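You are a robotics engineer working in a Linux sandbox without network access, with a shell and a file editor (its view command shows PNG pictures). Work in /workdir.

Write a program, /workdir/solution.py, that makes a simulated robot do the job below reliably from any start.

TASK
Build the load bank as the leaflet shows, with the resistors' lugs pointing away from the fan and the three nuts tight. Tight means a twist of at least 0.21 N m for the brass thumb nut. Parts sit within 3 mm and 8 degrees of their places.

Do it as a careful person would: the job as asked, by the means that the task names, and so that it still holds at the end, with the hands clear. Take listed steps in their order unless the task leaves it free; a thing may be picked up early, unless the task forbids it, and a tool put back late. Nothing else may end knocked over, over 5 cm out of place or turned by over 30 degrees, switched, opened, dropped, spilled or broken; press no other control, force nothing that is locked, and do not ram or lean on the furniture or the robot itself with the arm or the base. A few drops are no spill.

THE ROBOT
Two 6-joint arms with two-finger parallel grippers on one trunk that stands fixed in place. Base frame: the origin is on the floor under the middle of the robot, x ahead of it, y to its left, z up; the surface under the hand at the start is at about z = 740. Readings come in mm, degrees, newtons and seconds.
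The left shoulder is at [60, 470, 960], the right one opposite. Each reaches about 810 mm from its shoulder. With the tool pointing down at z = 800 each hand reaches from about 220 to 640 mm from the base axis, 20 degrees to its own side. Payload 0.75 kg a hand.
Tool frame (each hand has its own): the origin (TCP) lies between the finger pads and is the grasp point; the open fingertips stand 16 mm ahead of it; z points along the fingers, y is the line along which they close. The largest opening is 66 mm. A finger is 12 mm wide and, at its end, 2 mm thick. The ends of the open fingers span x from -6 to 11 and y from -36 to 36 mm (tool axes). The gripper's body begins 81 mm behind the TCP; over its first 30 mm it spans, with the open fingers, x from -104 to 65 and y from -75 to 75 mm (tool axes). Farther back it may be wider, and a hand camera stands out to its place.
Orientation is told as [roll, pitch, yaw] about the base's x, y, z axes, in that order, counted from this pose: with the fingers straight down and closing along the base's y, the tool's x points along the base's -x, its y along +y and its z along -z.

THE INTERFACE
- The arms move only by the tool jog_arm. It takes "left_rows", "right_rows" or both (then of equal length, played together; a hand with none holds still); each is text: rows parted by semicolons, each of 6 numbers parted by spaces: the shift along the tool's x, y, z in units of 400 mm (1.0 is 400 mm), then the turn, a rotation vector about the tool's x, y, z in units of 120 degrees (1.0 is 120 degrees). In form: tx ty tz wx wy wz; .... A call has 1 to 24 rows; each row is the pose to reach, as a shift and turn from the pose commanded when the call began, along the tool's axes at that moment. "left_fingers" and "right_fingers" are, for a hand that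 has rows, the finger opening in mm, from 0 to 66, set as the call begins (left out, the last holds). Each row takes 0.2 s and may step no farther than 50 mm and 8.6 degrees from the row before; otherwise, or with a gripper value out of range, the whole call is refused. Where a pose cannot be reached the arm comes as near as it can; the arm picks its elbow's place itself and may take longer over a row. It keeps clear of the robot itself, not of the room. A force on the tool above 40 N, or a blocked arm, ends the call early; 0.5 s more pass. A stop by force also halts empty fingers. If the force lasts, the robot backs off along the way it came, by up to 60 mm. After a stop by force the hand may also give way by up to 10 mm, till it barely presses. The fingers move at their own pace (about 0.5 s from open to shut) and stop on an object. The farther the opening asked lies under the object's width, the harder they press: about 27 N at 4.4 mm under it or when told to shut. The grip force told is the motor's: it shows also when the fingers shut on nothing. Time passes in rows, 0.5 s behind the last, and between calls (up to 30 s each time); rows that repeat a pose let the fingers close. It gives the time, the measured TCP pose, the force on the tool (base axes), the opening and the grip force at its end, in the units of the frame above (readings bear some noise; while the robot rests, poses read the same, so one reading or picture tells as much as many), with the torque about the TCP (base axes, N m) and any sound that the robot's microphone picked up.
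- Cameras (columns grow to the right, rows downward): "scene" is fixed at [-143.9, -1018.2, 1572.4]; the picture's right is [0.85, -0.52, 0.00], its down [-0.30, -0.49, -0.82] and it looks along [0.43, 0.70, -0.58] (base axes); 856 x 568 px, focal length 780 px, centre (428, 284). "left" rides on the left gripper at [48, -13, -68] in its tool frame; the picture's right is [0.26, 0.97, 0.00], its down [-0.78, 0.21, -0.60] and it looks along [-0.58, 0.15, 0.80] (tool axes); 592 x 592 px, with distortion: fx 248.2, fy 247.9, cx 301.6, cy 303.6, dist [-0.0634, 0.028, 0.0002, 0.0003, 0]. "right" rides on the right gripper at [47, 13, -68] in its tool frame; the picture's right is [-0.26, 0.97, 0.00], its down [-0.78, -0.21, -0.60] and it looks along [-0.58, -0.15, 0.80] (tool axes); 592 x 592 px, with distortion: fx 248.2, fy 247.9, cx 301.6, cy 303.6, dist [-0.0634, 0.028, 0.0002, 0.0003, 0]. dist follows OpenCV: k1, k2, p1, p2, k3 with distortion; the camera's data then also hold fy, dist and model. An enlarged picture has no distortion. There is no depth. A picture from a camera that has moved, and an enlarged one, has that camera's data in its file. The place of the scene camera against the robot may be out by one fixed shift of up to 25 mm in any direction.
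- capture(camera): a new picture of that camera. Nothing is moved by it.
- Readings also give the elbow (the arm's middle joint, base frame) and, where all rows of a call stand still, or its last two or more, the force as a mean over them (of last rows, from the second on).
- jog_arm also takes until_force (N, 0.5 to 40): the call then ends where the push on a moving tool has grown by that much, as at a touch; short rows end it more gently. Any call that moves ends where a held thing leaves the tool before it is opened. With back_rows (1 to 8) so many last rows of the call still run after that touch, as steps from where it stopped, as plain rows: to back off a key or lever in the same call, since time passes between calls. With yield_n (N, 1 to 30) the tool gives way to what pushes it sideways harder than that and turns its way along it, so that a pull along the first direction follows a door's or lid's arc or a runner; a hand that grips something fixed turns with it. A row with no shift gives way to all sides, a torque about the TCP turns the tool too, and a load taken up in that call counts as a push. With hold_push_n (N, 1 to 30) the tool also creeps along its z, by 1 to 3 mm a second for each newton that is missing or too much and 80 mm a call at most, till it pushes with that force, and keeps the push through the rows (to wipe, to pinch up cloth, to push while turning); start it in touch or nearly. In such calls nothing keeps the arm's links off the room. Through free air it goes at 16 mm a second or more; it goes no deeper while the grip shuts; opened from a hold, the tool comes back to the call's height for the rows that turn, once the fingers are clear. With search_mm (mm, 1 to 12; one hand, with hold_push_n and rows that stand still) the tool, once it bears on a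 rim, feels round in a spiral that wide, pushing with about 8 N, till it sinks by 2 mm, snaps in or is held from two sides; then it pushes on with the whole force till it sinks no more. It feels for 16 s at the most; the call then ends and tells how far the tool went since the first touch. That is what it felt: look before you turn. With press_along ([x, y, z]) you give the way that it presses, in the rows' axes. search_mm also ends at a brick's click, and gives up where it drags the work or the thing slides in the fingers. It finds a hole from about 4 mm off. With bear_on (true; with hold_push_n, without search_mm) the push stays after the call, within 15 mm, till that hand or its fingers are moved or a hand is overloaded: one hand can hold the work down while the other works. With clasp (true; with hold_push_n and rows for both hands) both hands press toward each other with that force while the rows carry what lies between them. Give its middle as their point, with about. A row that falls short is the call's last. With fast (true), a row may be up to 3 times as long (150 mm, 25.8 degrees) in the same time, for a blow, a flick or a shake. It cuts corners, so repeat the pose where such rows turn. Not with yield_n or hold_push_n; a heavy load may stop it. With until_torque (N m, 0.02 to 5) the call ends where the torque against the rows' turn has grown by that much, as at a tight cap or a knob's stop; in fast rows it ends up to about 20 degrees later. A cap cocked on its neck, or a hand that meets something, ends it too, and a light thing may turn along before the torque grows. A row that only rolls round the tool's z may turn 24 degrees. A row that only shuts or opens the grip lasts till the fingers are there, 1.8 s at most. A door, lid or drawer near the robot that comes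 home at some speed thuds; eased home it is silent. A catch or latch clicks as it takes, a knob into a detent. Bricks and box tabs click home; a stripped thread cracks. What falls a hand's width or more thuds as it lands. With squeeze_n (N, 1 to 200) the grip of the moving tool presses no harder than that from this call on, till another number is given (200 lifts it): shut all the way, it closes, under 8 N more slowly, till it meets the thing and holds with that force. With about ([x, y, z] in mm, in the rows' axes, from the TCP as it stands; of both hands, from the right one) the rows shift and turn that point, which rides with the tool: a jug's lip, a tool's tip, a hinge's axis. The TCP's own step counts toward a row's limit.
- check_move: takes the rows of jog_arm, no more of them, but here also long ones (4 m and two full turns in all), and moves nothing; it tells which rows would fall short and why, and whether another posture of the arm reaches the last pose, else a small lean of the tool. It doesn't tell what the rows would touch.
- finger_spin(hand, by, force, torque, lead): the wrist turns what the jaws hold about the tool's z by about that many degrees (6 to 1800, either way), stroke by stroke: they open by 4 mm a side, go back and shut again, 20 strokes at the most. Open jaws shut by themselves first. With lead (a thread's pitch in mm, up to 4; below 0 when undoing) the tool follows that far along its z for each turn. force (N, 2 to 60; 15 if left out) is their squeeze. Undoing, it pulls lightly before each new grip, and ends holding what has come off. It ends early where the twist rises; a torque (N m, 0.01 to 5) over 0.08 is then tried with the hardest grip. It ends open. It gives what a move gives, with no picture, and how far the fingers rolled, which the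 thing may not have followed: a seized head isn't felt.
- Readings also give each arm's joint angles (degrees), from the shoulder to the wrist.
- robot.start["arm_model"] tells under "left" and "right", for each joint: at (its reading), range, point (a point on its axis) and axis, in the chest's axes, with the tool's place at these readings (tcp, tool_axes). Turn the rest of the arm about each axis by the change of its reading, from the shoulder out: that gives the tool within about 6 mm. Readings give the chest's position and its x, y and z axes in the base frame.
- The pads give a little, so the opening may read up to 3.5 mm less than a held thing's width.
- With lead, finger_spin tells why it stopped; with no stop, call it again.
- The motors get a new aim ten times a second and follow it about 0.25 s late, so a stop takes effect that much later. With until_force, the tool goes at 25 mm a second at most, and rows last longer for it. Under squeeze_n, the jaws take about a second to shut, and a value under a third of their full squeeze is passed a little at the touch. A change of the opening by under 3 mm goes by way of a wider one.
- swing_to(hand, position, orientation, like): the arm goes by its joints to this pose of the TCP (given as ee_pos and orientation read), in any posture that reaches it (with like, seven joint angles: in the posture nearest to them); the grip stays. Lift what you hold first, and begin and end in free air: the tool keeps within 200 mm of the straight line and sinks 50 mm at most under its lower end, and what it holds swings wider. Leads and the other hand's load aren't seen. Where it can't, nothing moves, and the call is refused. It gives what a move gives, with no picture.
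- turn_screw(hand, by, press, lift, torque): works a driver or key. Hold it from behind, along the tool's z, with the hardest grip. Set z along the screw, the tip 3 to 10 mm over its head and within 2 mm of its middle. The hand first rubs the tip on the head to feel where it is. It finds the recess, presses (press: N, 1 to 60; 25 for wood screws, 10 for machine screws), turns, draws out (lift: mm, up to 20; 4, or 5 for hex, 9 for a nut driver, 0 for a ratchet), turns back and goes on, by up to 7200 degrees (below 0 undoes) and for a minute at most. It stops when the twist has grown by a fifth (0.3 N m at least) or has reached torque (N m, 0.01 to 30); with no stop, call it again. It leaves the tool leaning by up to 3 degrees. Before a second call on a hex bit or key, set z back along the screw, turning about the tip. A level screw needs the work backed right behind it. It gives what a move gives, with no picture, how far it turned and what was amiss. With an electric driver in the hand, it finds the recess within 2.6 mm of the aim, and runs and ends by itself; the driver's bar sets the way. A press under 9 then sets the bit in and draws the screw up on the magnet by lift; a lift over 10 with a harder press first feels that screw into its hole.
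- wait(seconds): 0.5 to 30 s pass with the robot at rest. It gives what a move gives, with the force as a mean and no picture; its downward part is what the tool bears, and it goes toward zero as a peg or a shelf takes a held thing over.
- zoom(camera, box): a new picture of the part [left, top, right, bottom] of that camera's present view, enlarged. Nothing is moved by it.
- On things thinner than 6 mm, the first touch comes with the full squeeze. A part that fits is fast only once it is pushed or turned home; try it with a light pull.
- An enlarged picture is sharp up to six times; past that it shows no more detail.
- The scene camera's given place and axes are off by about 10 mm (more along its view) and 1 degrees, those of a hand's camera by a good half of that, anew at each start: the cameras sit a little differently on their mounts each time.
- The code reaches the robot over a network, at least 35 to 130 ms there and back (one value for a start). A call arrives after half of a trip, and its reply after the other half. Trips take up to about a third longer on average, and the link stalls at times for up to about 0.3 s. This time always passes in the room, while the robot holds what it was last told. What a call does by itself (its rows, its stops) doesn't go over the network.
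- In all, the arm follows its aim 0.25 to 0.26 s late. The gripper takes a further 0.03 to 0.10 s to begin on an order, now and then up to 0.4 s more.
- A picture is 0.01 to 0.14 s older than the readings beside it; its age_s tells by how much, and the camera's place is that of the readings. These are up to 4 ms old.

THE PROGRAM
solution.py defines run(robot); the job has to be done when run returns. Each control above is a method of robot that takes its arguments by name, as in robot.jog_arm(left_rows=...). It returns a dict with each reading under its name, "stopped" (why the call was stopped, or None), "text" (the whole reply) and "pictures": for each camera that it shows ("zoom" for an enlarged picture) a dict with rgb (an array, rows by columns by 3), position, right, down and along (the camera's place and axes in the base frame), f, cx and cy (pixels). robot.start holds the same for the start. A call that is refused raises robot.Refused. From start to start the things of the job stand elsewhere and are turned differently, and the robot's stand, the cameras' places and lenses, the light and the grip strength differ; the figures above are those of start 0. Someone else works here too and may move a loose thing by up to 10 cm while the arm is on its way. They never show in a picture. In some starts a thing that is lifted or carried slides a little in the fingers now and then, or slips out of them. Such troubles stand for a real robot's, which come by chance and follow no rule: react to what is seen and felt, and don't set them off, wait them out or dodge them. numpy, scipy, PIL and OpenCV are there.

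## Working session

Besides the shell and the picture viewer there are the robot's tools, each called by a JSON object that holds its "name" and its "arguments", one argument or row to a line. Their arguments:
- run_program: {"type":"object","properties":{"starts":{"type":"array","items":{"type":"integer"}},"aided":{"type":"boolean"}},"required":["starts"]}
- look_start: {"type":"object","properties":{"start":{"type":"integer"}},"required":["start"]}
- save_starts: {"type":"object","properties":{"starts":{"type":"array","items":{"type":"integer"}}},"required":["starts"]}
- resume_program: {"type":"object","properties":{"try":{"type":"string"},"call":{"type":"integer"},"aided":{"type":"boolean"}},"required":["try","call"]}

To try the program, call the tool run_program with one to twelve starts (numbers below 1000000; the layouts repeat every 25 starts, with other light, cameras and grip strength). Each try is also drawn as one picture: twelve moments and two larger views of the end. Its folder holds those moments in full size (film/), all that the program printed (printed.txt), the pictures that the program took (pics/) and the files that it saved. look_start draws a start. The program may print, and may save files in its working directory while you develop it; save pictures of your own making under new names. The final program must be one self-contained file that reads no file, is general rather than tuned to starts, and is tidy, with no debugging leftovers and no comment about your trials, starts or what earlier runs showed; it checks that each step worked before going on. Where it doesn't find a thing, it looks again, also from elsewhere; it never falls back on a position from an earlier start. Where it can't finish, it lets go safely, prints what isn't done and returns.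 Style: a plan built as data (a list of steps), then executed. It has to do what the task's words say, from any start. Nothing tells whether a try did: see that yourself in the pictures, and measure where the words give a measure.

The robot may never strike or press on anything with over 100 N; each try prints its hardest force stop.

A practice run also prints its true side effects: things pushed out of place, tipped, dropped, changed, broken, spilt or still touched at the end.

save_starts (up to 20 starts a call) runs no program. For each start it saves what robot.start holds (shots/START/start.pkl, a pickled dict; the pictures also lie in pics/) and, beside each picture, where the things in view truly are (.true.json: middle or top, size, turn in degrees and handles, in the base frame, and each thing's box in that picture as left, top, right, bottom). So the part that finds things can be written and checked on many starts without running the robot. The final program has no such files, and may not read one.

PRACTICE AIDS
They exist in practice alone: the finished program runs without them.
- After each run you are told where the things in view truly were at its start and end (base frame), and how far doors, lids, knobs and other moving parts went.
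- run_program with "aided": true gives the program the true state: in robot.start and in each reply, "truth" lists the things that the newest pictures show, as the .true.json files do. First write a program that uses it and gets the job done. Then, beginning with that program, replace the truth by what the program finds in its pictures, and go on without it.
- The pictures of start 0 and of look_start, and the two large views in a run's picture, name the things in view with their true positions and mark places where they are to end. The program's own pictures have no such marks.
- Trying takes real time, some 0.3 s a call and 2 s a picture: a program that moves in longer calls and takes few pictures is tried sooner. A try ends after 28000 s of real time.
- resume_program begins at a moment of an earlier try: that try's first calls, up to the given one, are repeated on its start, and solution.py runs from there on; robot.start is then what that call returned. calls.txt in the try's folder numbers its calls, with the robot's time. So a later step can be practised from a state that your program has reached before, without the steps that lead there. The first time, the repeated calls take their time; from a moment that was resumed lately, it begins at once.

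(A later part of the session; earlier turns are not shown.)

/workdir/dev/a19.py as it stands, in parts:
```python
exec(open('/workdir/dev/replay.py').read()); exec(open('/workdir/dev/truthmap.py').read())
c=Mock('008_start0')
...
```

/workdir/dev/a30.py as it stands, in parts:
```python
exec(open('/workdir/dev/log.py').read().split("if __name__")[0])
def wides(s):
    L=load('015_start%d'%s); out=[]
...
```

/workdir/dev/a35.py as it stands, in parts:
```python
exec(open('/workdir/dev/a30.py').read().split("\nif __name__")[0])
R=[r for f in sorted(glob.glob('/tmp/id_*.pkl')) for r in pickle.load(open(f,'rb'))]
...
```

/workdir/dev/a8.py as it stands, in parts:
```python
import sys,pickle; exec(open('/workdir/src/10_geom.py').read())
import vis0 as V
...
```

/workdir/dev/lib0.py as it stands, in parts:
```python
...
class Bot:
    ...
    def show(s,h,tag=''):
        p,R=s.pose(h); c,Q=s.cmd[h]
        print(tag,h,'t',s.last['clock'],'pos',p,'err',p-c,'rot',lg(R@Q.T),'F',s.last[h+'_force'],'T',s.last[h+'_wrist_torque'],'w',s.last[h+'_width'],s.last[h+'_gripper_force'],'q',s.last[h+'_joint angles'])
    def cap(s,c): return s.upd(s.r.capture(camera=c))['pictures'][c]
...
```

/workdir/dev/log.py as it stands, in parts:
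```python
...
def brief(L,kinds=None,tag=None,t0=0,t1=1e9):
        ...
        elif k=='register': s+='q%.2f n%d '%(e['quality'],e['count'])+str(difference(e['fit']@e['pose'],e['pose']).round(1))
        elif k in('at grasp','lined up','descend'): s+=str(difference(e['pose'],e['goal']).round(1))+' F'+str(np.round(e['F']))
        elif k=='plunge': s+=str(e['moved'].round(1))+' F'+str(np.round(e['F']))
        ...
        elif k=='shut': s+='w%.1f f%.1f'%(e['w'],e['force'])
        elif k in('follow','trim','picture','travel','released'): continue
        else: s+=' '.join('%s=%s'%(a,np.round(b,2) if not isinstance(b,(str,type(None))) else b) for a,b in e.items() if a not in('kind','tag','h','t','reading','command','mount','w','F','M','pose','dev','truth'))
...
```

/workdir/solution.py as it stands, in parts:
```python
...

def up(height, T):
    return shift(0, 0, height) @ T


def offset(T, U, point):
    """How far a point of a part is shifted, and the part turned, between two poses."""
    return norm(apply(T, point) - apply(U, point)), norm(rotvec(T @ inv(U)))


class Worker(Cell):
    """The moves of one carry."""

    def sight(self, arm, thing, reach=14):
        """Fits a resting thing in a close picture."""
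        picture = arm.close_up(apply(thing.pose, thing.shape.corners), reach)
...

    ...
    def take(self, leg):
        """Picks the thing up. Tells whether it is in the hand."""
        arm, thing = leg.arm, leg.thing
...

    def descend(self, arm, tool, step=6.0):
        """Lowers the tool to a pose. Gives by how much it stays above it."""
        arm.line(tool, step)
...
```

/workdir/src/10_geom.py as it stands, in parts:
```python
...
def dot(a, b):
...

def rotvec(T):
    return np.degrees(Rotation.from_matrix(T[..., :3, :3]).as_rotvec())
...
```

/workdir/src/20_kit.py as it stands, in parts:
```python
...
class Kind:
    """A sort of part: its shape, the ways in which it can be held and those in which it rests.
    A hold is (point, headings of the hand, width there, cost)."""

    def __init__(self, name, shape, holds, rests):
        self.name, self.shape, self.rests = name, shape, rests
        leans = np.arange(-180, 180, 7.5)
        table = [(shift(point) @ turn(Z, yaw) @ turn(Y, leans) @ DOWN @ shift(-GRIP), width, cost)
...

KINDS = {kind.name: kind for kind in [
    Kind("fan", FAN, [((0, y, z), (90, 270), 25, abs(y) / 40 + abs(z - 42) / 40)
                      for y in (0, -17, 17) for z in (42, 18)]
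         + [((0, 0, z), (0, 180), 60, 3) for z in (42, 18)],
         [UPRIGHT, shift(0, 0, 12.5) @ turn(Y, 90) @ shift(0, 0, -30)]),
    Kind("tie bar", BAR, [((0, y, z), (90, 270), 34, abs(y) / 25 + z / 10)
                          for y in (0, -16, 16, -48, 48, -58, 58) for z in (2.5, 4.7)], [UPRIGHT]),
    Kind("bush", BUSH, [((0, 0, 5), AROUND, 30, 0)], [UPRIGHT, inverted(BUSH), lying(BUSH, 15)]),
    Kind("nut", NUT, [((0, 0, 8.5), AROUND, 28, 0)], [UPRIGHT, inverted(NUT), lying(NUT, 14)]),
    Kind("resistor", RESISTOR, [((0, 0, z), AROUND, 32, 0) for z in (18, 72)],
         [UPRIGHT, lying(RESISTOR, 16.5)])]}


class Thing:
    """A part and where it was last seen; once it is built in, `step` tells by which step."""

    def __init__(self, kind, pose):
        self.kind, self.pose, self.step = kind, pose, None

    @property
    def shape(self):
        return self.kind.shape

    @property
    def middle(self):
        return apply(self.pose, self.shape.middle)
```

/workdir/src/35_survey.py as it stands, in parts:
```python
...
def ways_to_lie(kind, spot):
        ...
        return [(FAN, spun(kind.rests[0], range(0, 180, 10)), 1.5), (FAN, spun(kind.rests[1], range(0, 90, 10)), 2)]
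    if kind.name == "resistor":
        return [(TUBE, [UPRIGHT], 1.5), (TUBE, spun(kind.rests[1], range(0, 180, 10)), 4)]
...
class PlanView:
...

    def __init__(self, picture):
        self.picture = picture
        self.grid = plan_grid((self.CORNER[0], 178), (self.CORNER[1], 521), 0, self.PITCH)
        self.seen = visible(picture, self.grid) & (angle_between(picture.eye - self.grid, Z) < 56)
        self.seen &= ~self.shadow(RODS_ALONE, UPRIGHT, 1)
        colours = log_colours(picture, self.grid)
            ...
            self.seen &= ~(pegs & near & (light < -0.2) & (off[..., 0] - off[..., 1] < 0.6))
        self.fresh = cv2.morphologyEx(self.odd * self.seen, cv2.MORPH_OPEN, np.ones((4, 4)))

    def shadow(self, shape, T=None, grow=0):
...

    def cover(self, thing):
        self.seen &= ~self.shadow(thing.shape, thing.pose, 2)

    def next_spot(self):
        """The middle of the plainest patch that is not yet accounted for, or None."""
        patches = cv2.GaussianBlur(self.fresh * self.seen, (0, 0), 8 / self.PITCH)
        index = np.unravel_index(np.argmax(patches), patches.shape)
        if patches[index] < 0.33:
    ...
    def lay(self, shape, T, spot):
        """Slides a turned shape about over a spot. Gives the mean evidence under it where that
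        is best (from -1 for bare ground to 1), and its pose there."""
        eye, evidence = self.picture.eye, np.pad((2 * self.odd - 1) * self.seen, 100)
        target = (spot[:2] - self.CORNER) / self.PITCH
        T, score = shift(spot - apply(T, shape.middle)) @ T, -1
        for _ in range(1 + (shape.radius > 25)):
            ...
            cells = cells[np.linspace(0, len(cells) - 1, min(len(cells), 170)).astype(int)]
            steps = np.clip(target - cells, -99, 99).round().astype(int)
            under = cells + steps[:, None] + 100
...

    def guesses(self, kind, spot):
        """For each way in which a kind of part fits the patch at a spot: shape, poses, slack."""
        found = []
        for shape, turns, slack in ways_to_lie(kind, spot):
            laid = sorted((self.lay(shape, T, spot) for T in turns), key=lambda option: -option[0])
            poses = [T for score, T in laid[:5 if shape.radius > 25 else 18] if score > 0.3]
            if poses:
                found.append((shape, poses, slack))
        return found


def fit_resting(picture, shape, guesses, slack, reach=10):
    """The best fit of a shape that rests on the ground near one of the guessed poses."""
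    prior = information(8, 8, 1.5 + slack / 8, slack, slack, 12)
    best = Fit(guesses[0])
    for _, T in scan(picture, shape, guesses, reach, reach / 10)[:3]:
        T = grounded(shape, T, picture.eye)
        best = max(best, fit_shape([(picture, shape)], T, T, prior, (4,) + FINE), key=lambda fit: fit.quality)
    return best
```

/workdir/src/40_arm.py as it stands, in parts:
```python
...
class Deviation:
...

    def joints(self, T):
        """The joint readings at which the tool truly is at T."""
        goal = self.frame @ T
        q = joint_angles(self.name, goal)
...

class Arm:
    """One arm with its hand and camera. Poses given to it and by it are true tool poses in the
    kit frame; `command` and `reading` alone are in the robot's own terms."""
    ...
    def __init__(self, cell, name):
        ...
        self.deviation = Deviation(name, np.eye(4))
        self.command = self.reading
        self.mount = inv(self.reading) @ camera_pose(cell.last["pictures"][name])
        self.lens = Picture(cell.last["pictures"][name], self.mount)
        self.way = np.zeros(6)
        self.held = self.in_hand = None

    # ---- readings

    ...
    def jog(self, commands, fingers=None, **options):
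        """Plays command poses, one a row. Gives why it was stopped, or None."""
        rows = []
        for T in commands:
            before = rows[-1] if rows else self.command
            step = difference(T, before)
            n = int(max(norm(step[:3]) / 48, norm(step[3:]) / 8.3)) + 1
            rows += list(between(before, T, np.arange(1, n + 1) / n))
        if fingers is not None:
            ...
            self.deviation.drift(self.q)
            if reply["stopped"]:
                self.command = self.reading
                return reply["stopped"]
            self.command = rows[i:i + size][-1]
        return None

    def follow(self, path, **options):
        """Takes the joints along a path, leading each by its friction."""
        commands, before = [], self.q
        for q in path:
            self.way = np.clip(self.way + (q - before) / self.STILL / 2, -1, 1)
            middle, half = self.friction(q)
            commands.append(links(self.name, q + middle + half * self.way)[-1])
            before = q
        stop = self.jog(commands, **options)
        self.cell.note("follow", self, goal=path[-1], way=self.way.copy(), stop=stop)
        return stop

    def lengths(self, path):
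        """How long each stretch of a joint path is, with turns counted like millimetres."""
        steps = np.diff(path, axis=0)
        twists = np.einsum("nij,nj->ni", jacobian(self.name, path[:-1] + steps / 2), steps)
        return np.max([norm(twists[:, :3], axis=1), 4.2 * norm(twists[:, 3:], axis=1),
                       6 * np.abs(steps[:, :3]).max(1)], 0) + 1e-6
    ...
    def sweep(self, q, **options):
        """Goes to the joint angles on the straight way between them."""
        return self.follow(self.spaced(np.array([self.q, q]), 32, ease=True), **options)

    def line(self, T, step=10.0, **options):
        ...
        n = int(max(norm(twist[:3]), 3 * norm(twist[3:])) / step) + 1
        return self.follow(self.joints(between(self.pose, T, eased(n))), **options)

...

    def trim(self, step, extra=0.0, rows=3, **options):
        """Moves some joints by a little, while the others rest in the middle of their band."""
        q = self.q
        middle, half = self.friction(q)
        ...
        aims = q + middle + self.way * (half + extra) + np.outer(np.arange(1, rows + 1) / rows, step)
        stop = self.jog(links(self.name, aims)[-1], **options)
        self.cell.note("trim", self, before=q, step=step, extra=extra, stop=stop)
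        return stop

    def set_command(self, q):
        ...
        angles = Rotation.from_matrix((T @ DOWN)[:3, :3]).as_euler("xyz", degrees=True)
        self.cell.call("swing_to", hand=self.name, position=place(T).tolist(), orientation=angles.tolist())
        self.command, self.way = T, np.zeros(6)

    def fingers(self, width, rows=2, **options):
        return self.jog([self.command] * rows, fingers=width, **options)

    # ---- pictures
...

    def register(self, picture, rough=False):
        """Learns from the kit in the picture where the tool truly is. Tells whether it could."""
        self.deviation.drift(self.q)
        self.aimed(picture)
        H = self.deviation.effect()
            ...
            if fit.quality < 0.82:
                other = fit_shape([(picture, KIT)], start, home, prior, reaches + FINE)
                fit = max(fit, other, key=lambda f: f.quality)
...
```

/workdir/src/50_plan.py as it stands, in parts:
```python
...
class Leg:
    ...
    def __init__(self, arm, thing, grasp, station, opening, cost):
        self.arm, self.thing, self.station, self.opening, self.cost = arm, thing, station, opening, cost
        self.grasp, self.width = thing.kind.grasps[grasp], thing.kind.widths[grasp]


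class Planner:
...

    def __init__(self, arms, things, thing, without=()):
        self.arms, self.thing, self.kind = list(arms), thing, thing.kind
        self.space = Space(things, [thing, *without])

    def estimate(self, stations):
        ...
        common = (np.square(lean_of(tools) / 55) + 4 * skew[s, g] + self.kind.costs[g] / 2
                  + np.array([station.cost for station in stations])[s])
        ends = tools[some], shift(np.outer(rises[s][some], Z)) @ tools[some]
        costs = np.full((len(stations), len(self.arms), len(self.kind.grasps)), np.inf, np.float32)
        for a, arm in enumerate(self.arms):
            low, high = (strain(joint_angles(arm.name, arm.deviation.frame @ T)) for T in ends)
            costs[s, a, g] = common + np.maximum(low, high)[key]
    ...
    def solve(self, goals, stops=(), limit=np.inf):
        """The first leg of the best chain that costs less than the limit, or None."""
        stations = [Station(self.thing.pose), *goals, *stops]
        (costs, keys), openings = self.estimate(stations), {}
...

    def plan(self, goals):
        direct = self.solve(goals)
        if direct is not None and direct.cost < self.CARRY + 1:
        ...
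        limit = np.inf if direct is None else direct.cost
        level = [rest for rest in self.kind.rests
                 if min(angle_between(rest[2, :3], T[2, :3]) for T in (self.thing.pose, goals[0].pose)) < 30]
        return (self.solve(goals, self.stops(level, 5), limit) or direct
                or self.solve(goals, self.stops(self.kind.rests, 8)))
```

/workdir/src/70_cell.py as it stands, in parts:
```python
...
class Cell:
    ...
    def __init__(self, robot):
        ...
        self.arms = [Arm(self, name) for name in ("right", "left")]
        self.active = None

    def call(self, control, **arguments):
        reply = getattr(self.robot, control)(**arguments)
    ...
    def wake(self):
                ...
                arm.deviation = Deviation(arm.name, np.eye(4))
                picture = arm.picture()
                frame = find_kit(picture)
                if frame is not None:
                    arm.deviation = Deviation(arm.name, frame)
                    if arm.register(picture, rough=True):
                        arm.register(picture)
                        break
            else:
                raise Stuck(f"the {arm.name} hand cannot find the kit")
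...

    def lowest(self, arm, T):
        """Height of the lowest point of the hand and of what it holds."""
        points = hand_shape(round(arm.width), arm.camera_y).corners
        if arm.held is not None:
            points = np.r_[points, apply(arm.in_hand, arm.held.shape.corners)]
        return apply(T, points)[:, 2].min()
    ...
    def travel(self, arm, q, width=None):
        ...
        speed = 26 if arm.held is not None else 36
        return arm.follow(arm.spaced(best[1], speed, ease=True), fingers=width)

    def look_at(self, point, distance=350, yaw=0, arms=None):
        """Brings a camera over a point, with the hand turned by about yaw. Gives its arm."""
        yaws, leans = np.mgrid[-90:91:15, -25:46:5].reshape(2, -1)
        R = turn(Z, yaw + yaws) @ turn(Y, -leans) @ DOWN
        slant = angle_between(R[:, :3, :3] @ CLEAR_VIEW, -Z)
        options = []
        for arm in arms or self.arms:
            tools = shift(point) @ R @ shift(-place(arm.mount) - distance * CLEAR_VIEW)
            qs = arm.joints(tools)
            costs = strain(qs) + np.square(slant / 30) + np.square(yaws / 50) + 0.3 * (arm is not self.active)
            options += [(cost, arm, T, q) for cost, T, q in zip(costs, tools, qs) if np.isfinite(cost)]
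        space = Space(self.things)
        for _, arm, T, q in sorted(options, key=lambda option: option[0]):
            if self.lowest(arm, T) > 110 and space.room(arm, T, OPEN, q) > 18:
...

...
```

View /workdir/pics/m.png

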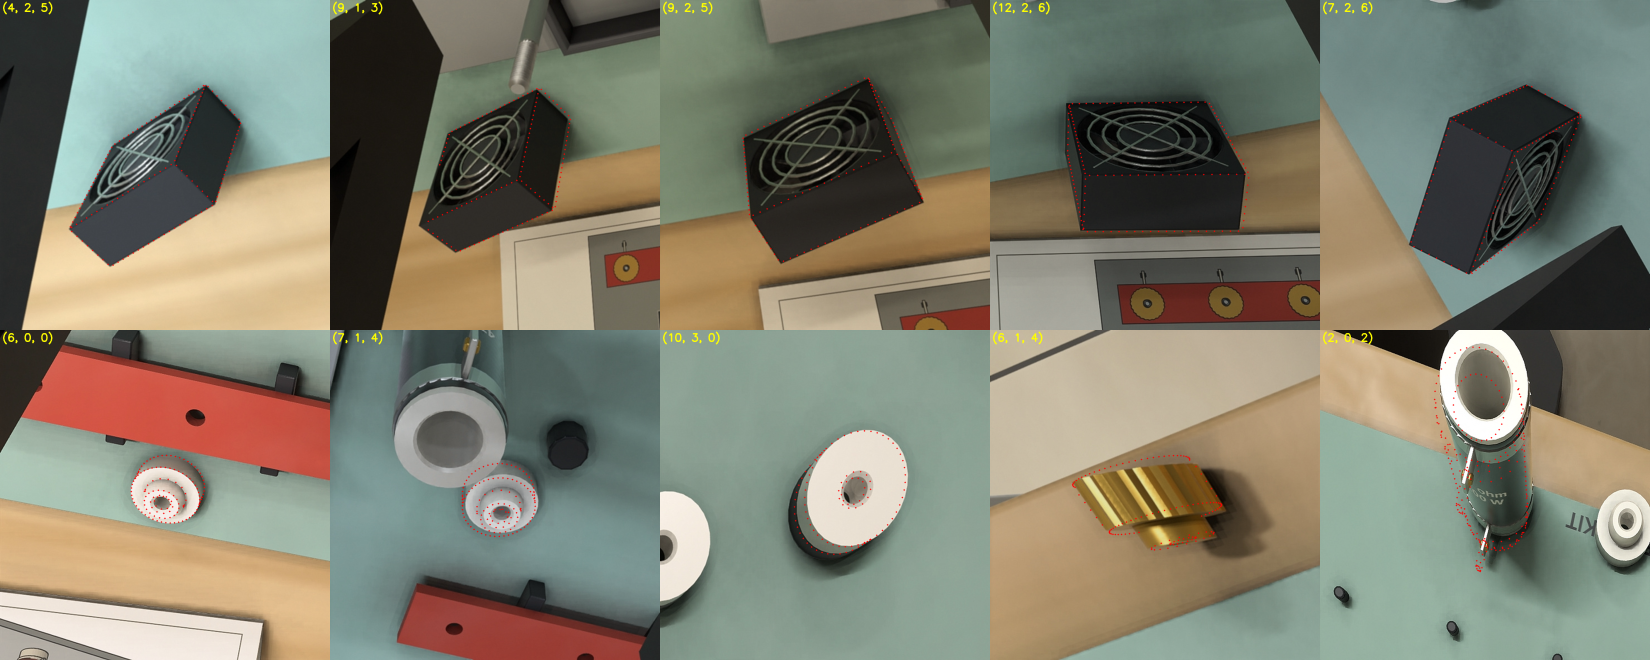

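```bash
cd /workdir; python3 - <<'E'
p='/workdir/src/35_survey.py'; s=open(p).read()
s=s.replace('''        self.picture = picture
        self.grid = plan_grid((self.CORNER[0], 178), (self.CORNER[1], 521), 0, self.PITCH)
''','''        self.picture = picture
        self.board = board_colour(picture, plan_grid(BOARD_X, BOARD_Y, 0, 5))
        self.grid = plan_grid((self.CORNER[0], 250), (self.CORNER[1], 521), 0, self.PITCH)
''')
s=s.replace('''        self.fresh = cv2.morphologyEx(self.odd * self.seen, cv2.MORPH_OPEN, np.ones((4, 4)))
''','''        leaflet = self.grid[..., 0] > 178
        self.odd[leaflet] *= 0.7
        self.fresh = cv2.morphologyEx(self.odd * (self.seen & ~leaflet), cv2.MORPH_OPEN, np.ones((4, 4)))
''')
s=s.replace('''    def cover(self, thing):
''','''    def presence(self, thing):
        """How plainly something stands where the thing's top should be; None if out of view."""
        corners = apply(thing.pose, thing.shape.corners)
        if thing.shape is RESISTOR and thing.pose[2, 2] > 0.9:
            corners = corners[corners[:, 2] > corners[:, 2].max() - 4]
        top = self.shadow(corners)
        seen = top & self.seen & (self.grid[..., 0] < 178)
        return self.odd[seen].mean() if seen.sum() > max(60, 0.6 * top.sum()) else None

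    def cover(self, thing):
''')
s=s.replace("np.pad((2 * self.odd - 1) * self.seen, 100)","np.pad((1.6 * self.odd - 0.6) * self.seen, 100)")
s=s.replace("(from -1 for bare ground to 1)","(below nought for bare ground)")
old=s[s.index('    def guesses(self, kind, spot):'):]
new='''    def guesses(self, kind, spot):
        """For each way in which a kind of part fits the patch at a spot: shape, poses, slack."""
        found, eye = [], self.picture.eye
        for shape, turns, slack in ways_to_lie(kind, spot):
            laid = sorted((self.lay(shape, T, spot) for T in turns), key=lambda option: -option[0])
            poses = [T for score, T in laid[:8 if shape.radius > 25 else 18] if score > 0.4]
            if shape is TUBE and len(turns) == 1:  # a standing tube mirrors the board; its end shows
                poses += [grounded(shape, shift(spot + (eye - spot) * z / eye[2] - z * Z), eye) for z in (90, 60, 30)]
            if poses:
                found.append((shape, poses, slack))
        return found


def fit_resting(picture, shape, guesses, slack, reach):
    """The best fit of a shape that rests on the ground near one of the guessed poses."""
    prior = information(8, 8, 1.5 + slack / 12, slack, slack, 12)
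    best = Fit(guesses[0])
    for _, T in scan(picture, shape, guesses, reach, reach / 12)[:3]:
        T = grounded(shape, T, picture.eye)
        best = max(best, fit_shape([(picture, shape)], T, T, prior, (4,) + FINE), key=lambda fit: fit.quality)
    return best


def looks_like(kind, picture, T, board):
    """Whether the colours inside a fitted outline, against the board's, suit the kind."""
    points = apply(T, 0.8 * kind.shape.points + 0.2 * kind.shape.middle)
    seen = picture.shows(points)
    if seen.mean() < 0.55:
        return False
    colours = log_colours(picture, points[seen]) - board
    warmth, light = colours[:, 0] - colours[:, 2], np.median(colours.mean(1))
    return {"tie bar": np.median(colours[:, 0] - colours[:, 1]) > 0.7,
            "fan": light < -0.15 and np.percentile(warmth, 85) < 0.35,
            "bush": light > -0.3 and np.percentile(warmth, 70) < 0.32,
            "nut": np.percentile(warmth, 85) > (0.7 if light < 0.1 else 0.2)}.get(kind.name, True)


def identify(view, picture, spot):
    """The part that a close picture shows at a spot of the plan view, or None."""
    for names in ("tie bar", "resistor", "fan"), ("bush", "nut"):
        found = []
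        for kind in (KINDS[name] for name in names):
            for shape, poses, slack in view.guesses(kind, spot):
                fit = fit_resting(picture, shape, poses, slack, 18 if shape.radius > 25 else 12)
                if fit.quality > kind.plain and fit.count > 45 and looks_like(kind, picture, fit.pose, view.board):
                    found.append((fit.quality - 0.05 * (slack > 3), kind, fit.pose))
        if found:
            _, kind, pose = max(found, key=lambda option: option[0])
            return Thing(kind, levelled(kind, grounded(kind.shape, pose, picture.eye)))
    return None


def levelled(kind, T):
    """The pose, set straight about the part's middle if it is nearly one of its rests."""
    for rest in kind.rests:
        if angle_between(T[2, :3], rest[2, :3]) < 6:
            middle = apply(T, kind.shape.middle)
            return shift(middle) @ swing(T[:3, :3] @ rest[2, :3], Z) @ shift(-middle) @ T
    return T


def find_lugs(picture, T):
    """A tube's pose turned about its axis to where the lugs show, and by how much that is
    plainer than any other turn."""
    scored = scan(picture, LUGS, list(T @ turn(Z, np.arange(0, 360, 5.0))), 0, 0.4)
    if not scored:
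        return T, 0.0
    best = scored[0][1]
    rivals = [score for score, U in scored if angle_between(U[:3, 0], best[:3, 0]) > 22]
    return best, scored[0][0] - max(rivals, default=0)


def tube_redness(picture, T):
    """Red against green on the side of a tube that faces the camera, and how squarely it does."""
    eye = apply(inv(T), picture.eye) - (0, 0, TUBE_HEIGHT / 2)
    turns = turn(Z, heading(eye) + np.linspace(-35, 35, 8))
    points = apply(T @ turns, [(16, 0, z) for z in range(20, 71, 5)]).reshape(-1, 3)
    seen = picture.shows(points)
    if seen.mean() < 0.5:
        return 0.0, 0.0
    colours = log_colours(picture, points[seen])
    return np.median(colours[:, 0] - colours[:, 1]), norm(unit(eye)[:2])
'''
s=s.replace(old,new)
open(p,'w').write(s)
p='/workdir/src/20_kit.py'; s=open(p).read()
old=s[s.index('KINDS = {'):s.index('class Thing:')]
new='''KINDS = {kind.name: kind for kind in [
    Kind("fan", 1, FAN, 0.58, [((0, y, z), (90, 270), 25, abs(y) / 40 + abs(z - 42) / 40)
                               for y in (0, -17, 17) for z in (42, 18)]
         + [((0, 0, z), (0, 180), 60, 3) for z in (42, 18)],
         [UPRIGHT, shift(0, 0, 12.5) @ turn(Y, 90) @ shift(0, 0, -30)]),
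    Kind("tie bar", 1, BAR, 0.75, [((0, y, z), (90, 270), 34, abs(y) / 25 + z / 10)
                                   for y in (0, -16, 16, -48, 48, -58, 58) for z in (2.5, 4.7)], [UPRIGHT]),
    Kind("bush", 6, BUSH, 0.68, [((0, 0, 5), AROUND, 30, 0)], [UPRIGHT, inverted(BUSH), lying(BUSH, 15)]),
    Kind("nut", 3, NUT, 0.58, [((0, 0, 8.5), AROUND, 28, 0)], [UPRIGHT, inverted(NUT), lying(NUT, 14)]),
    Kind("resistor", 3, RESISTOR, 0.58, [((0, 0, z), AROUND, 32, 0) for z in (18, 72)],
         [UPRIGHT, lying(RESISTOR, 16.5)])]}


'''
s=s.replace(old,new)
s=s.replace('''    """A sort of part: its shape, the ways in which it can be held and those in which it rests.
    A hold is (point, headings of the hand, width there, cost)."""

    def __init__(self, name, shape, holds, rests):
        self.name, self.shape, self.rests = name, shape, rests
''','''    """A sort of part: how many the kit has, its shape, the share of its edges that shows when it
    is plainly seen, the ways in which it can be held and those in which it rests. A hold is
    (point, headings of the hand, width there, cost)."""

    def __init__(self, name, count, shape, plain, holds, rests):
        self.name, self.count, self.shape, self.plain, self.rests = name, count, shape, plain, rests
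''')
open(p,'w').write(s)
E
cat > dev/a33.py <<'E'
exec(open('/workdir/dev/a30.py').read().split("\nif __name__")[0])
exec(open('/workdir/dev/truthmap.py').read())
res=[]
for s in map(int,sys.argv[1:]):
    W,truth=wides(s); _,true=things_from(truth); things=[]; tries=0; t0=time.time(); log=[]
    for k,(p,zs) in enumerate(W):
        v=PlanView(p); pres=[(t.kind.name[:3],v.presence(t)) for t in things]; log+=[(n,round(float(x),2)) for n,x in pres if x is not None and x<.7]
        for t in things: v.cover(t)
        while (x:=v.next_spot()) is not None:
            tries+=1
            z=min(zs,key=lambda z:norm(z[0].project(x[None])[0]-z[0].size/2))[0]
            if not z.shows(x[None],20)[0]: continue
            z.blockers=z.blockers[:1]+[(t.shape,t.pose,2) for t in things]+[(RODS_ALONE,UPRIGHT,.7)]
            t=identify(v,z,x)
            if t:
                things.append(t); v.cover(t); t.red=[]
                if t.shape is RESISTOR: t.pose,t.margin=find_lugs(z,t.pose)
        for t in things:
            if t.shape is RESISTOR: r,w=tube_redness(p,t.pose); t.red.append((round(float(r-(v.board[0]-v.board[1])),2),round(float(w),2)))
    out=[]
    for t in true:
        m=min([x for x in things if x.kind is t.kind],key=lambda x:norm(x.middle-t.middle),default=None)
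        if m is None or norm(m.middle-t.middle)>14: out.append('MISS %s %s'%(t.kind.name,t.middle.round())); continue
        things.remove(m); a=angle_between(m.pose[:3,2],t.pose[:3,2])
        if t.shape is RESISTOR: out.append('\n   %s lug %.0f m%.2f %s'%([x['name'][:5] for x in truth if 'resistor' in x['name']][[x for x in true if x.shape is RESISTOR].index(t)],wrap(heading(m.pose[:3,0])-heading(t.pose[:3,0])),m.margin,[r for r in m.red if r[1]]))
        elif a>8: out.append('%s tilt %.0f vs %.0f'%(t.kind.name,lean_of(m.pose@DOWN),lean_of(t.pose@DOWN)))
    print(s,'tries',tries,'%.0fs'%(time.time()-t0),' '.join(out),'FALSE' if things else '',[(t.kind.name,t.middle.round()) for t in things],log)
E
export OMP_NUM_THREADS=1 OPENBLAS_NUM_THREADS=1; (timeout 550 python3 dev/a33.py 0 2 4 6 7 >/tmp/o1 2>&1 & timeout 550 python3 dev/a33.py 8 9 10 11 12 >/tmp/o2 2>&1; wait); cat /tmp/o1 /tmp/o2
```

```text
0 tries 20 13s 
   green lug -1 m0.24 [(-0.35, 0.63)] 
   brown lug 0 m0.34 [(0.26, 0.62), (0.09, 0.15), (0.22, 0.47)] 
   black lug 3 m0.07 [(-0.03, 0.37), (0.0, 0.52)]  [] [('res', 0.7), ('bus', 0.62), ('bus', 0.66)]
2 tries 21 13s 
   green lug 3 m0.03 [(-0.37, 0.66)] 
   brown lug 87 m0.03 [(0.24, 0.54), (0.07, 0.1)] 
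   black lug -3 m0.11 [(-0.01, 0.39), (0.0, 0.5)]  [] []
4 tries 22 10s 
   green lug 3 m0.29 [(-0.21, 0.44)] 
   brown lug 3 m0.18 [(0.25, 0.49), (0.27, 0.45)] 
   black lug 7 m0.05 [(-0.03, 0.26)]  [] []
6 tries 19 11s 
   green lug 2 m0.02 [(-0.38, 0.72)] 
   brown lug -3 m0.16 [(0.24, 0.67), (0.08, 0.24)] 
   black lug -2 m0.20 [(-0.04, 0.23), (-0.01, 0.48)] nut tilt 90 vs 90  [] [('bus', 0.7), ('nut', 0.65)]
7 tries 15 11s 
   green lug -2 m0.02 [(-0.38, 0.78)] 
   brown lug 3 m0.10 [(0.19, 0.61), (0.13, 0.33), (0.24, 0.5)] 
   black lug -4 m0.15 [(-0.03, 0.48), (0.02, 0.48), (0.02, 0.63)]  [] [('bus', 0.7), ('nut', 0.59)]
8 tries 21 15s 
   green lug -2 m0.17 [(0.02, 0.1), (-0.37, 0.63)] 
   brown lug 1 m0.35 [(0.26, 0.55), (0.16, 0.37)] 
   black lug -25 m0.16 [(-0.02, 0.28), (-0.01, 0.44)] MISS tie bar [ 75. 250.  15.]  [] []
9 tries 30 11s MISS resistor [145. 243.  45.] 
   brown lug -1 m0.17 [(0.19, 0.34)] 
   black lug -3 m0.10 [(-0.01, 0.16), (0.01, 0.53)] MISS tie bar [ 75. 250.  15.]  [] []
10 tries 21 13s 
   green lug 3 m0.23 [(-0.06, 0.22), (-0.18, 0.45)] 
   brown lug -0 m0.34 [(0.32, 0.66), (0.21, 0.38)] 
   black lug 39 m0.09 [(-0.01, 0.3), (0.02, 0.69)]  [] [('bus', 0.56), ('bus', 0.57), ('bus', 0.56)]
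11 tries 20 13s 
   green lug 0 m0.20 [(-0.19, 0.57), (0.03, 0.12), (-0.26, 0.6)] 
   brown lug -1 m0.24 [(0.34, 0.58)] 
   black lug 4 m0.05 [(0.16, 0.92)] MISS nut [-195.   92.    8.] FALSE [('bush', array([-195.,   93.,    9.]))] []
12 tries 20 11s 
   green lug -3 m0.06 [(-0.15, 0.45), (-0.17, 0.35), (-0.32, 0.64)] 
   brown lug -5 m0.15 [(0.04, 0.2), (0.22, 0.56)] 
   black lug -2 m0.24 [(-0.01, 0.4), (-0.03, 0.36)]  [] []
```

```bash
cd /workdir; ls runs/013_start5 runs/013_start5/film; python3 -c "
import cv2; im=cv2.imread('/workdir/runs/013_start5/film.png'); print(im.shape); h=im.shape[0]; cv2.imwrite('/workdir/pics/m.png',im[int(h*.55):])"
```

```text
runs/013_start5:
calls.txt
film.png
log.pkl
printed.txt
solution.py
state_near.pkl
(1000, 1280, 3)
ls: cannot access 'runs/013_start5/film': No such file or directory
```

View /workdir/pics/m.png

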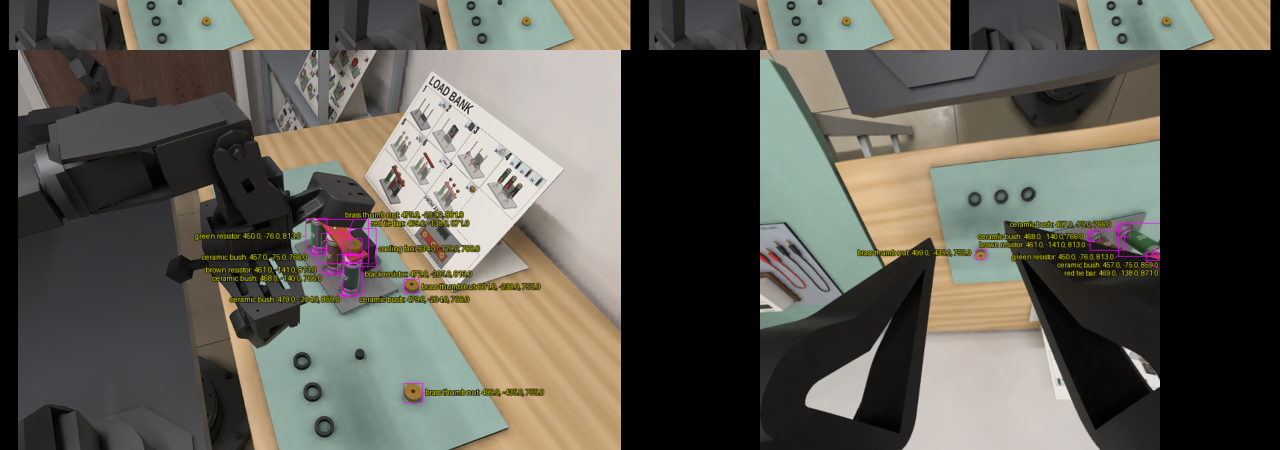

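```bash
cd /workdir; python3 - <<'E'
def edit(p,*pairs):
    s=open(p).read()
    for a,b in pairs:
        assert s.count(a)==1,(p,a,s.count(a))
        s=s.replace(a,b)
    open(p,'w').write(s)
edit('src/20_kit.py',
('''    Kind("bush", 6, BUSH, 0.68,''','''    Kind("bush", 6, BUSH, 0.74,'''),
('''[((0, 0, z), AROUND, 32, 0) for z in (18, 72)],''','''
         [((0, 0, z), [yaw for yaw in AROUND if abs(wrap(2 * yaw)) <= 90], 32, 0) for z in (18, 72)],'''),
('''    """A part and where it was last seen; once it is built in, `step` tells by which step."""

    def __init__(self, kind, pose):
        self.kind, self.pose, self.step = kind, pose, None
''','''    """A part and where it was last seen; once it is built in, `step` tells by which step. Of a
    resistor, `lugs` tells how plainly they were seen and `tints` what colour it showed."""

    def __init__(self, kind, pose):
        self.kind, self.pose, self.step = kind, pose, None
        self.lugs, self.tints = -1.0, [(0.0, 0.05)]
'''),
('''        return apply(self.pose, self.shape.middle)
''','''        return apply(self.pose, self.shape.middle)

    @property
    def corners(self):
        return apply(self.pose, self.shape.corners)

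    @property
    def redness(self):
        """Below nought for a green tube, about nought for a black and above for a brown one."""
        red, squareness = np.array(self.tints).T
        return np.sum(red * squareness ** 3) / np.sum(squareness ** 4)

    @property
    def rise(self):
        """How far it has to be lifted to come free: off the ground, or off a rod as well."""
        rods = np.array([(ROD_X, y, z) for y in ROD_Y for z in np.arange(PLATE, ROD_TOP, 3)])
        threaded = self.shape.hulls[0].distance(apply(inv(self.pose), rods)).min() < -1
        return max(45.0, threaded * (ROD_TOP + 14 - self.corners[:, 2].min()))
'''))
s=open('src/20_kit.py').read().replace('0.58, \n','0.58,\n'); open('src/20_kit.py','w').write(s)
edit('src/35_survey.py',
("found.append((fit.quality - 0.05 * (slack > 3), kind, fit.pose))","found.append((fit.quality - kind.plain - 0.05 * (slack > 3), kind, fit.pose))"),
("        corners = apply(thing.pose, thing.shape.corners)\n","        corners = thing.corners\n"),
('''    def __init__(self, picture):
        self.picture = picture
        self.board = board_colour(picture, plan_grid(BOARD_X, BOARD_Y, 0, 5))
''','''    def __init__(self, picture, board):
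        self.picture, self.board = picture, board
'''))
edit('src/40_arm.py',
('''class Arm:
''','''class Stopped(Exception):
    """A move was cut short, as by a bump."""


class Slipped(Stopped):
    """What the hand held has left it."""


class Arm:
'''),
('''        self.command = self.reading
        self.mount''','''        self.command = None
        self.mount'''),
('''        self.held = self.in_hand = None

''','''        self.held = self.in_hand = self.held_width = self.board = None

'''),
('''    def joints(self, T):
        return self.deviation.joints(T)
''','''    @property
    def twist(self):
        """The torque against a clockwise roll, with the roll joint's friction in it."""
        return -np.dot(self.read("wrist_torque"), self.reading[:3, 2])

    def joints(self, T):
        return self.deviation.joints(T)
'''),
('''        """Plays command poses, one a row. Gives why it was stopped, or None."""
        rows = []
        for T in commands:
            before = rows[-1] if rows else self.command
            step = difference(T, before)
            n = int(max(norm(step[:3]) / 48, norm(step[3:]) / 8.3)) + 1
''','''        """Plays command poses, one a row."""
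        rows = []
        for T in commands:
            before = rows[-1] if rows else self.commanded()
            step = difference(T, before)
            roll = norm(step[:3]) + norm(np.cross(step[3:], T[:3, 2])) < 1e-6
            n = int(max(norm(step[:3]) / 48, norm(step[3:]) / (23.5 if roll else 8.3))) + 1
'''),
('''            if reply["stopped"]:
                self.command = self.reading
                return reply["stopped"]
            self.command = rows[i:i + size][-1]
        return None
''','''            self.command = rows[i:i + size][-1]
            if reply["stopped"]:
                for arm in self.cell.arms:
                    arm.command = None
            if self.held is not None and self.width < self.held_width - 9:
                raise Slipped(f"the {self.held.kind.name} slipped out of the fingers")
            if reply["stopped"]:
                raise Stopped(reply["stopped"])

    def commanded(self):
        """The pose that the arm was last told. A stop changes it, so then it is told anew."""
        if self.command is None:
            self.set_command(self.q + self.friction(self.q)[0])
        return self.command

    def roll(self, angle):
        """Turns the hand clockwise by its last joint alone."""
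        n = int(abs(angle) / 23) + 1
        self.jog(self.commanded() @ turn(Z, np.arange(1, n + 1) * angle / n))
'''),
('''        commands, before = [], self.q
        for q in path:''','''        self.commanded()
        commands, before = [], self.q
        for q in path:'''),
('''        stop = self.jog(commands, **options)
        self.cell.note("follow", self, goal=path[-1], way=self.way.copy(), stop=stop)
        return stop
''','''        self.jog(commands, **options)
        self.cell.note("follow", self, goal=path[-1], way=self.way.copy())
'''),
("        return self.follow(self.spaced(np.array([self.q, q]), 32, ease=True), **options)","        self.follow(self.spaced(np.array([self.q, q]), 32, ease=True), **options)"),
("        return self.follow(self.joints(between(self.pose, T, eased(n))), **options)","        self.follow(self.joints(between(self.pose, T, eased(n))), **options)"),
('''    def trim(self, step, extra=0.0, rows=3, **options):
        """Moves some joints by a little, while the others rest in the middle of their band."""
''','''    def trim(self, step, extra=0.0, rows=3):
        """Moves some joints by a little, while the others rest in the middle of their band."""
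        self.commanded()
'''),
('''        stop = self.jog(links(self.name, aims)[-1], **options)
        self.cell.note("trim", self, before=q, step=step, extra=extra, stop=stop)
        return stop
''','''        self.jog(links(self.name, aims)[-1])
        self.cell.note("trim", self, before=q, step=step, extra=extra)

    def plunge(self, depth):
        """A short way down by the one or two joints that do it most nearly straight."""
        J = both(self.deviation.frame).T @ jacobian(self.name, self.q)
        weights = np.array([1, 1, 1, 0.5, 0.5, 0.5])
        options = []
        for used in ([1], [1, 4], [1, 2], [1, 2, 4]):
            step = np.zeros(6)
            step[used] = np.linalg.lstsq(J[:, used] * weights[:, None], -depth * np.eye(6)[2], rcond=None)[0]
            miss = (J @ step * weights)[[0, 1, 3, 4]]
            options.append((norm(miss) ** 2 + norm((J * self.SCATTER)[:2, used]) ** 2, tuple(step)))
        before = self.pose
        self.trim(np.array(min(options)[1]), rows=2 + int(depth / 3))
        self.cell.note("plunge", self, moved=difference(self.pose, before))
'''),
('''        self.cell.call("swing_to", hand=self.name, position=place(T).tolist(), orientation=angles.tolist())
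''','''        try:
            self.cell.call("swing_to", hand=self.name, position=place(T).tolist(), orientation=angles.tolist())
        except self.cell.robot.Refused:
            T = self.reading
'''),
('''    def fingers(self, width, rows=2, **options):
        return self.jog([self.command] * rows, fingers=width, **options)
''','''    def fingers(self, width, rows=2):
        self.jog([self.commanded()] * rows, fingers=width)
'''),
('''    def register(self, picture, rough=False):
        """Learns from the kit in the picture where the tool truly is. Tells whether it could."""
        self.deviation.drift(self.q)
''','''    def register(self, picture, shape=KIT, rough=False):
        """Learns from the kit in the picture where the tool truly is. Tells whether it could.
        Given the base alone, it allows for that having slid a little on the board."""
        self.deviation.drift(self.q)
        if shape is BASE:
            self.deviation.covariance[[0, 1, 5], [0, 1, 5]] += np.square([1.2, 1.2, 0.3])
'''),
("fit_shape([(picture, KIT)], start, home, prior, reaches + FINE)","fit_shape([(picture, shape)], start, home, prior, reaches + FINE)"),
)
edit('src/50_plan.py',
('''        self.grasp, self.width = thing.kind.grasps[grasp], thing.kind.widths[grasp]
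''','''        self.index, self.grasp, self.width = grasp, thing.kind.grasps[grasp], thing.kind.widths[grasp]
'''),
('''    def __init__(self, arms, things, thing, without=()):
        self.arms, self.thing, self.kind = list(arms), thing, thing.kind
        self.space = Space(things, [thing, *without])
''','''    def __init__(self, arms, things, thing, failures=()):
        self.arms, self.thing, self.kind, self.failures = list(arms), thing, thing.kind, failures
        self.space = Space(things, [thing])
'''),
('''                  + np.array([station.cost for station in stations])[s])
''','''                  + np.array([station.cost for station in stations])[s])
        for failed in self.failures:
            apart = norm(place(tools) - place(failed), axis=1) + 0.7 * norm(rotvec(tools @ inv(failed)), axis=1)
            common += 1.5 * np.exp(-np.square(apart / 25))
'''),
("stations = [Station(self.thing.pose), *goals, *stops]","stations = [Station(self.thing.pose, self.thing.rise), *goals, *stops]"),
('''    def plan(self, goals):
''','''    def level_rests(self, *poses):
        """The rests that need little or no turning over from one of the poses."""
        angles = [min(angle_between(rest[2, :3], T[2, :3]) for T in poses) for rest in self.kind.rests]
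        return [rest for rest, angle in zip(self.kind.rests, angles) if angle <= max(30, min(angles))]

    def aside(self, avoid=()):
        """A carry that takes the thing out of the way, to a place well off some points."""
        stops = [stop for stop in self.stops(self.level_rests(self.thing.pose), 10)
                 if all(norm((place(stop.pose) - point)[:2]) > 110 for point in avoid)]
        return self.solve(stops) if stops else None

    def drop_off(self, leg):
        """A station at which the thing can be left as the leg's hand holds it, or None."""
        stops = self.stops(self.kind.rests, 6)
        costs = self.estimate(stops)[0][:, self.arms.index(leg.arm), leg.index] if stops else []
        return next((stops[k] for k in np.argsort(costs) if np.isfinite(costs[k])
                     and self.surcharge(stops[k], leg.arm, leg.index)[0] < 1), None)

    def plan(self, goals):
'''),
('''        level = [rest for rest in self.kind.rests
                 if min(angle_between(rest[2, :3], T[2, :3]) for T in (self.thing.pose, goals[0].pose)) < 30]
''','''        level = self.level_rests(self.thing.pose, goals[0].pose)
'''))
edit('src/70_cell.py',
('''        self.active = None

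    def call''','''        self.active, self.failures = None, []

    def call'''),
("        return arm.follow(arm.spaced(best[1], speed, ease=True), fingers=width)","        arm.follow(arm.spaced(best[1], speed, ease=True), fingers=width)"),
('''                    if arm.register(picture, rough=True):
                        arm.register(picture)
''','''                    if arm.register(picture, rough=True):
                        arm.register(picture)
                        arm.board = board_colour(picture, plan_grid(BOARD_X, BOARD_Y, 0, 5))
'''))
s=open('src/70_cell.py').read()
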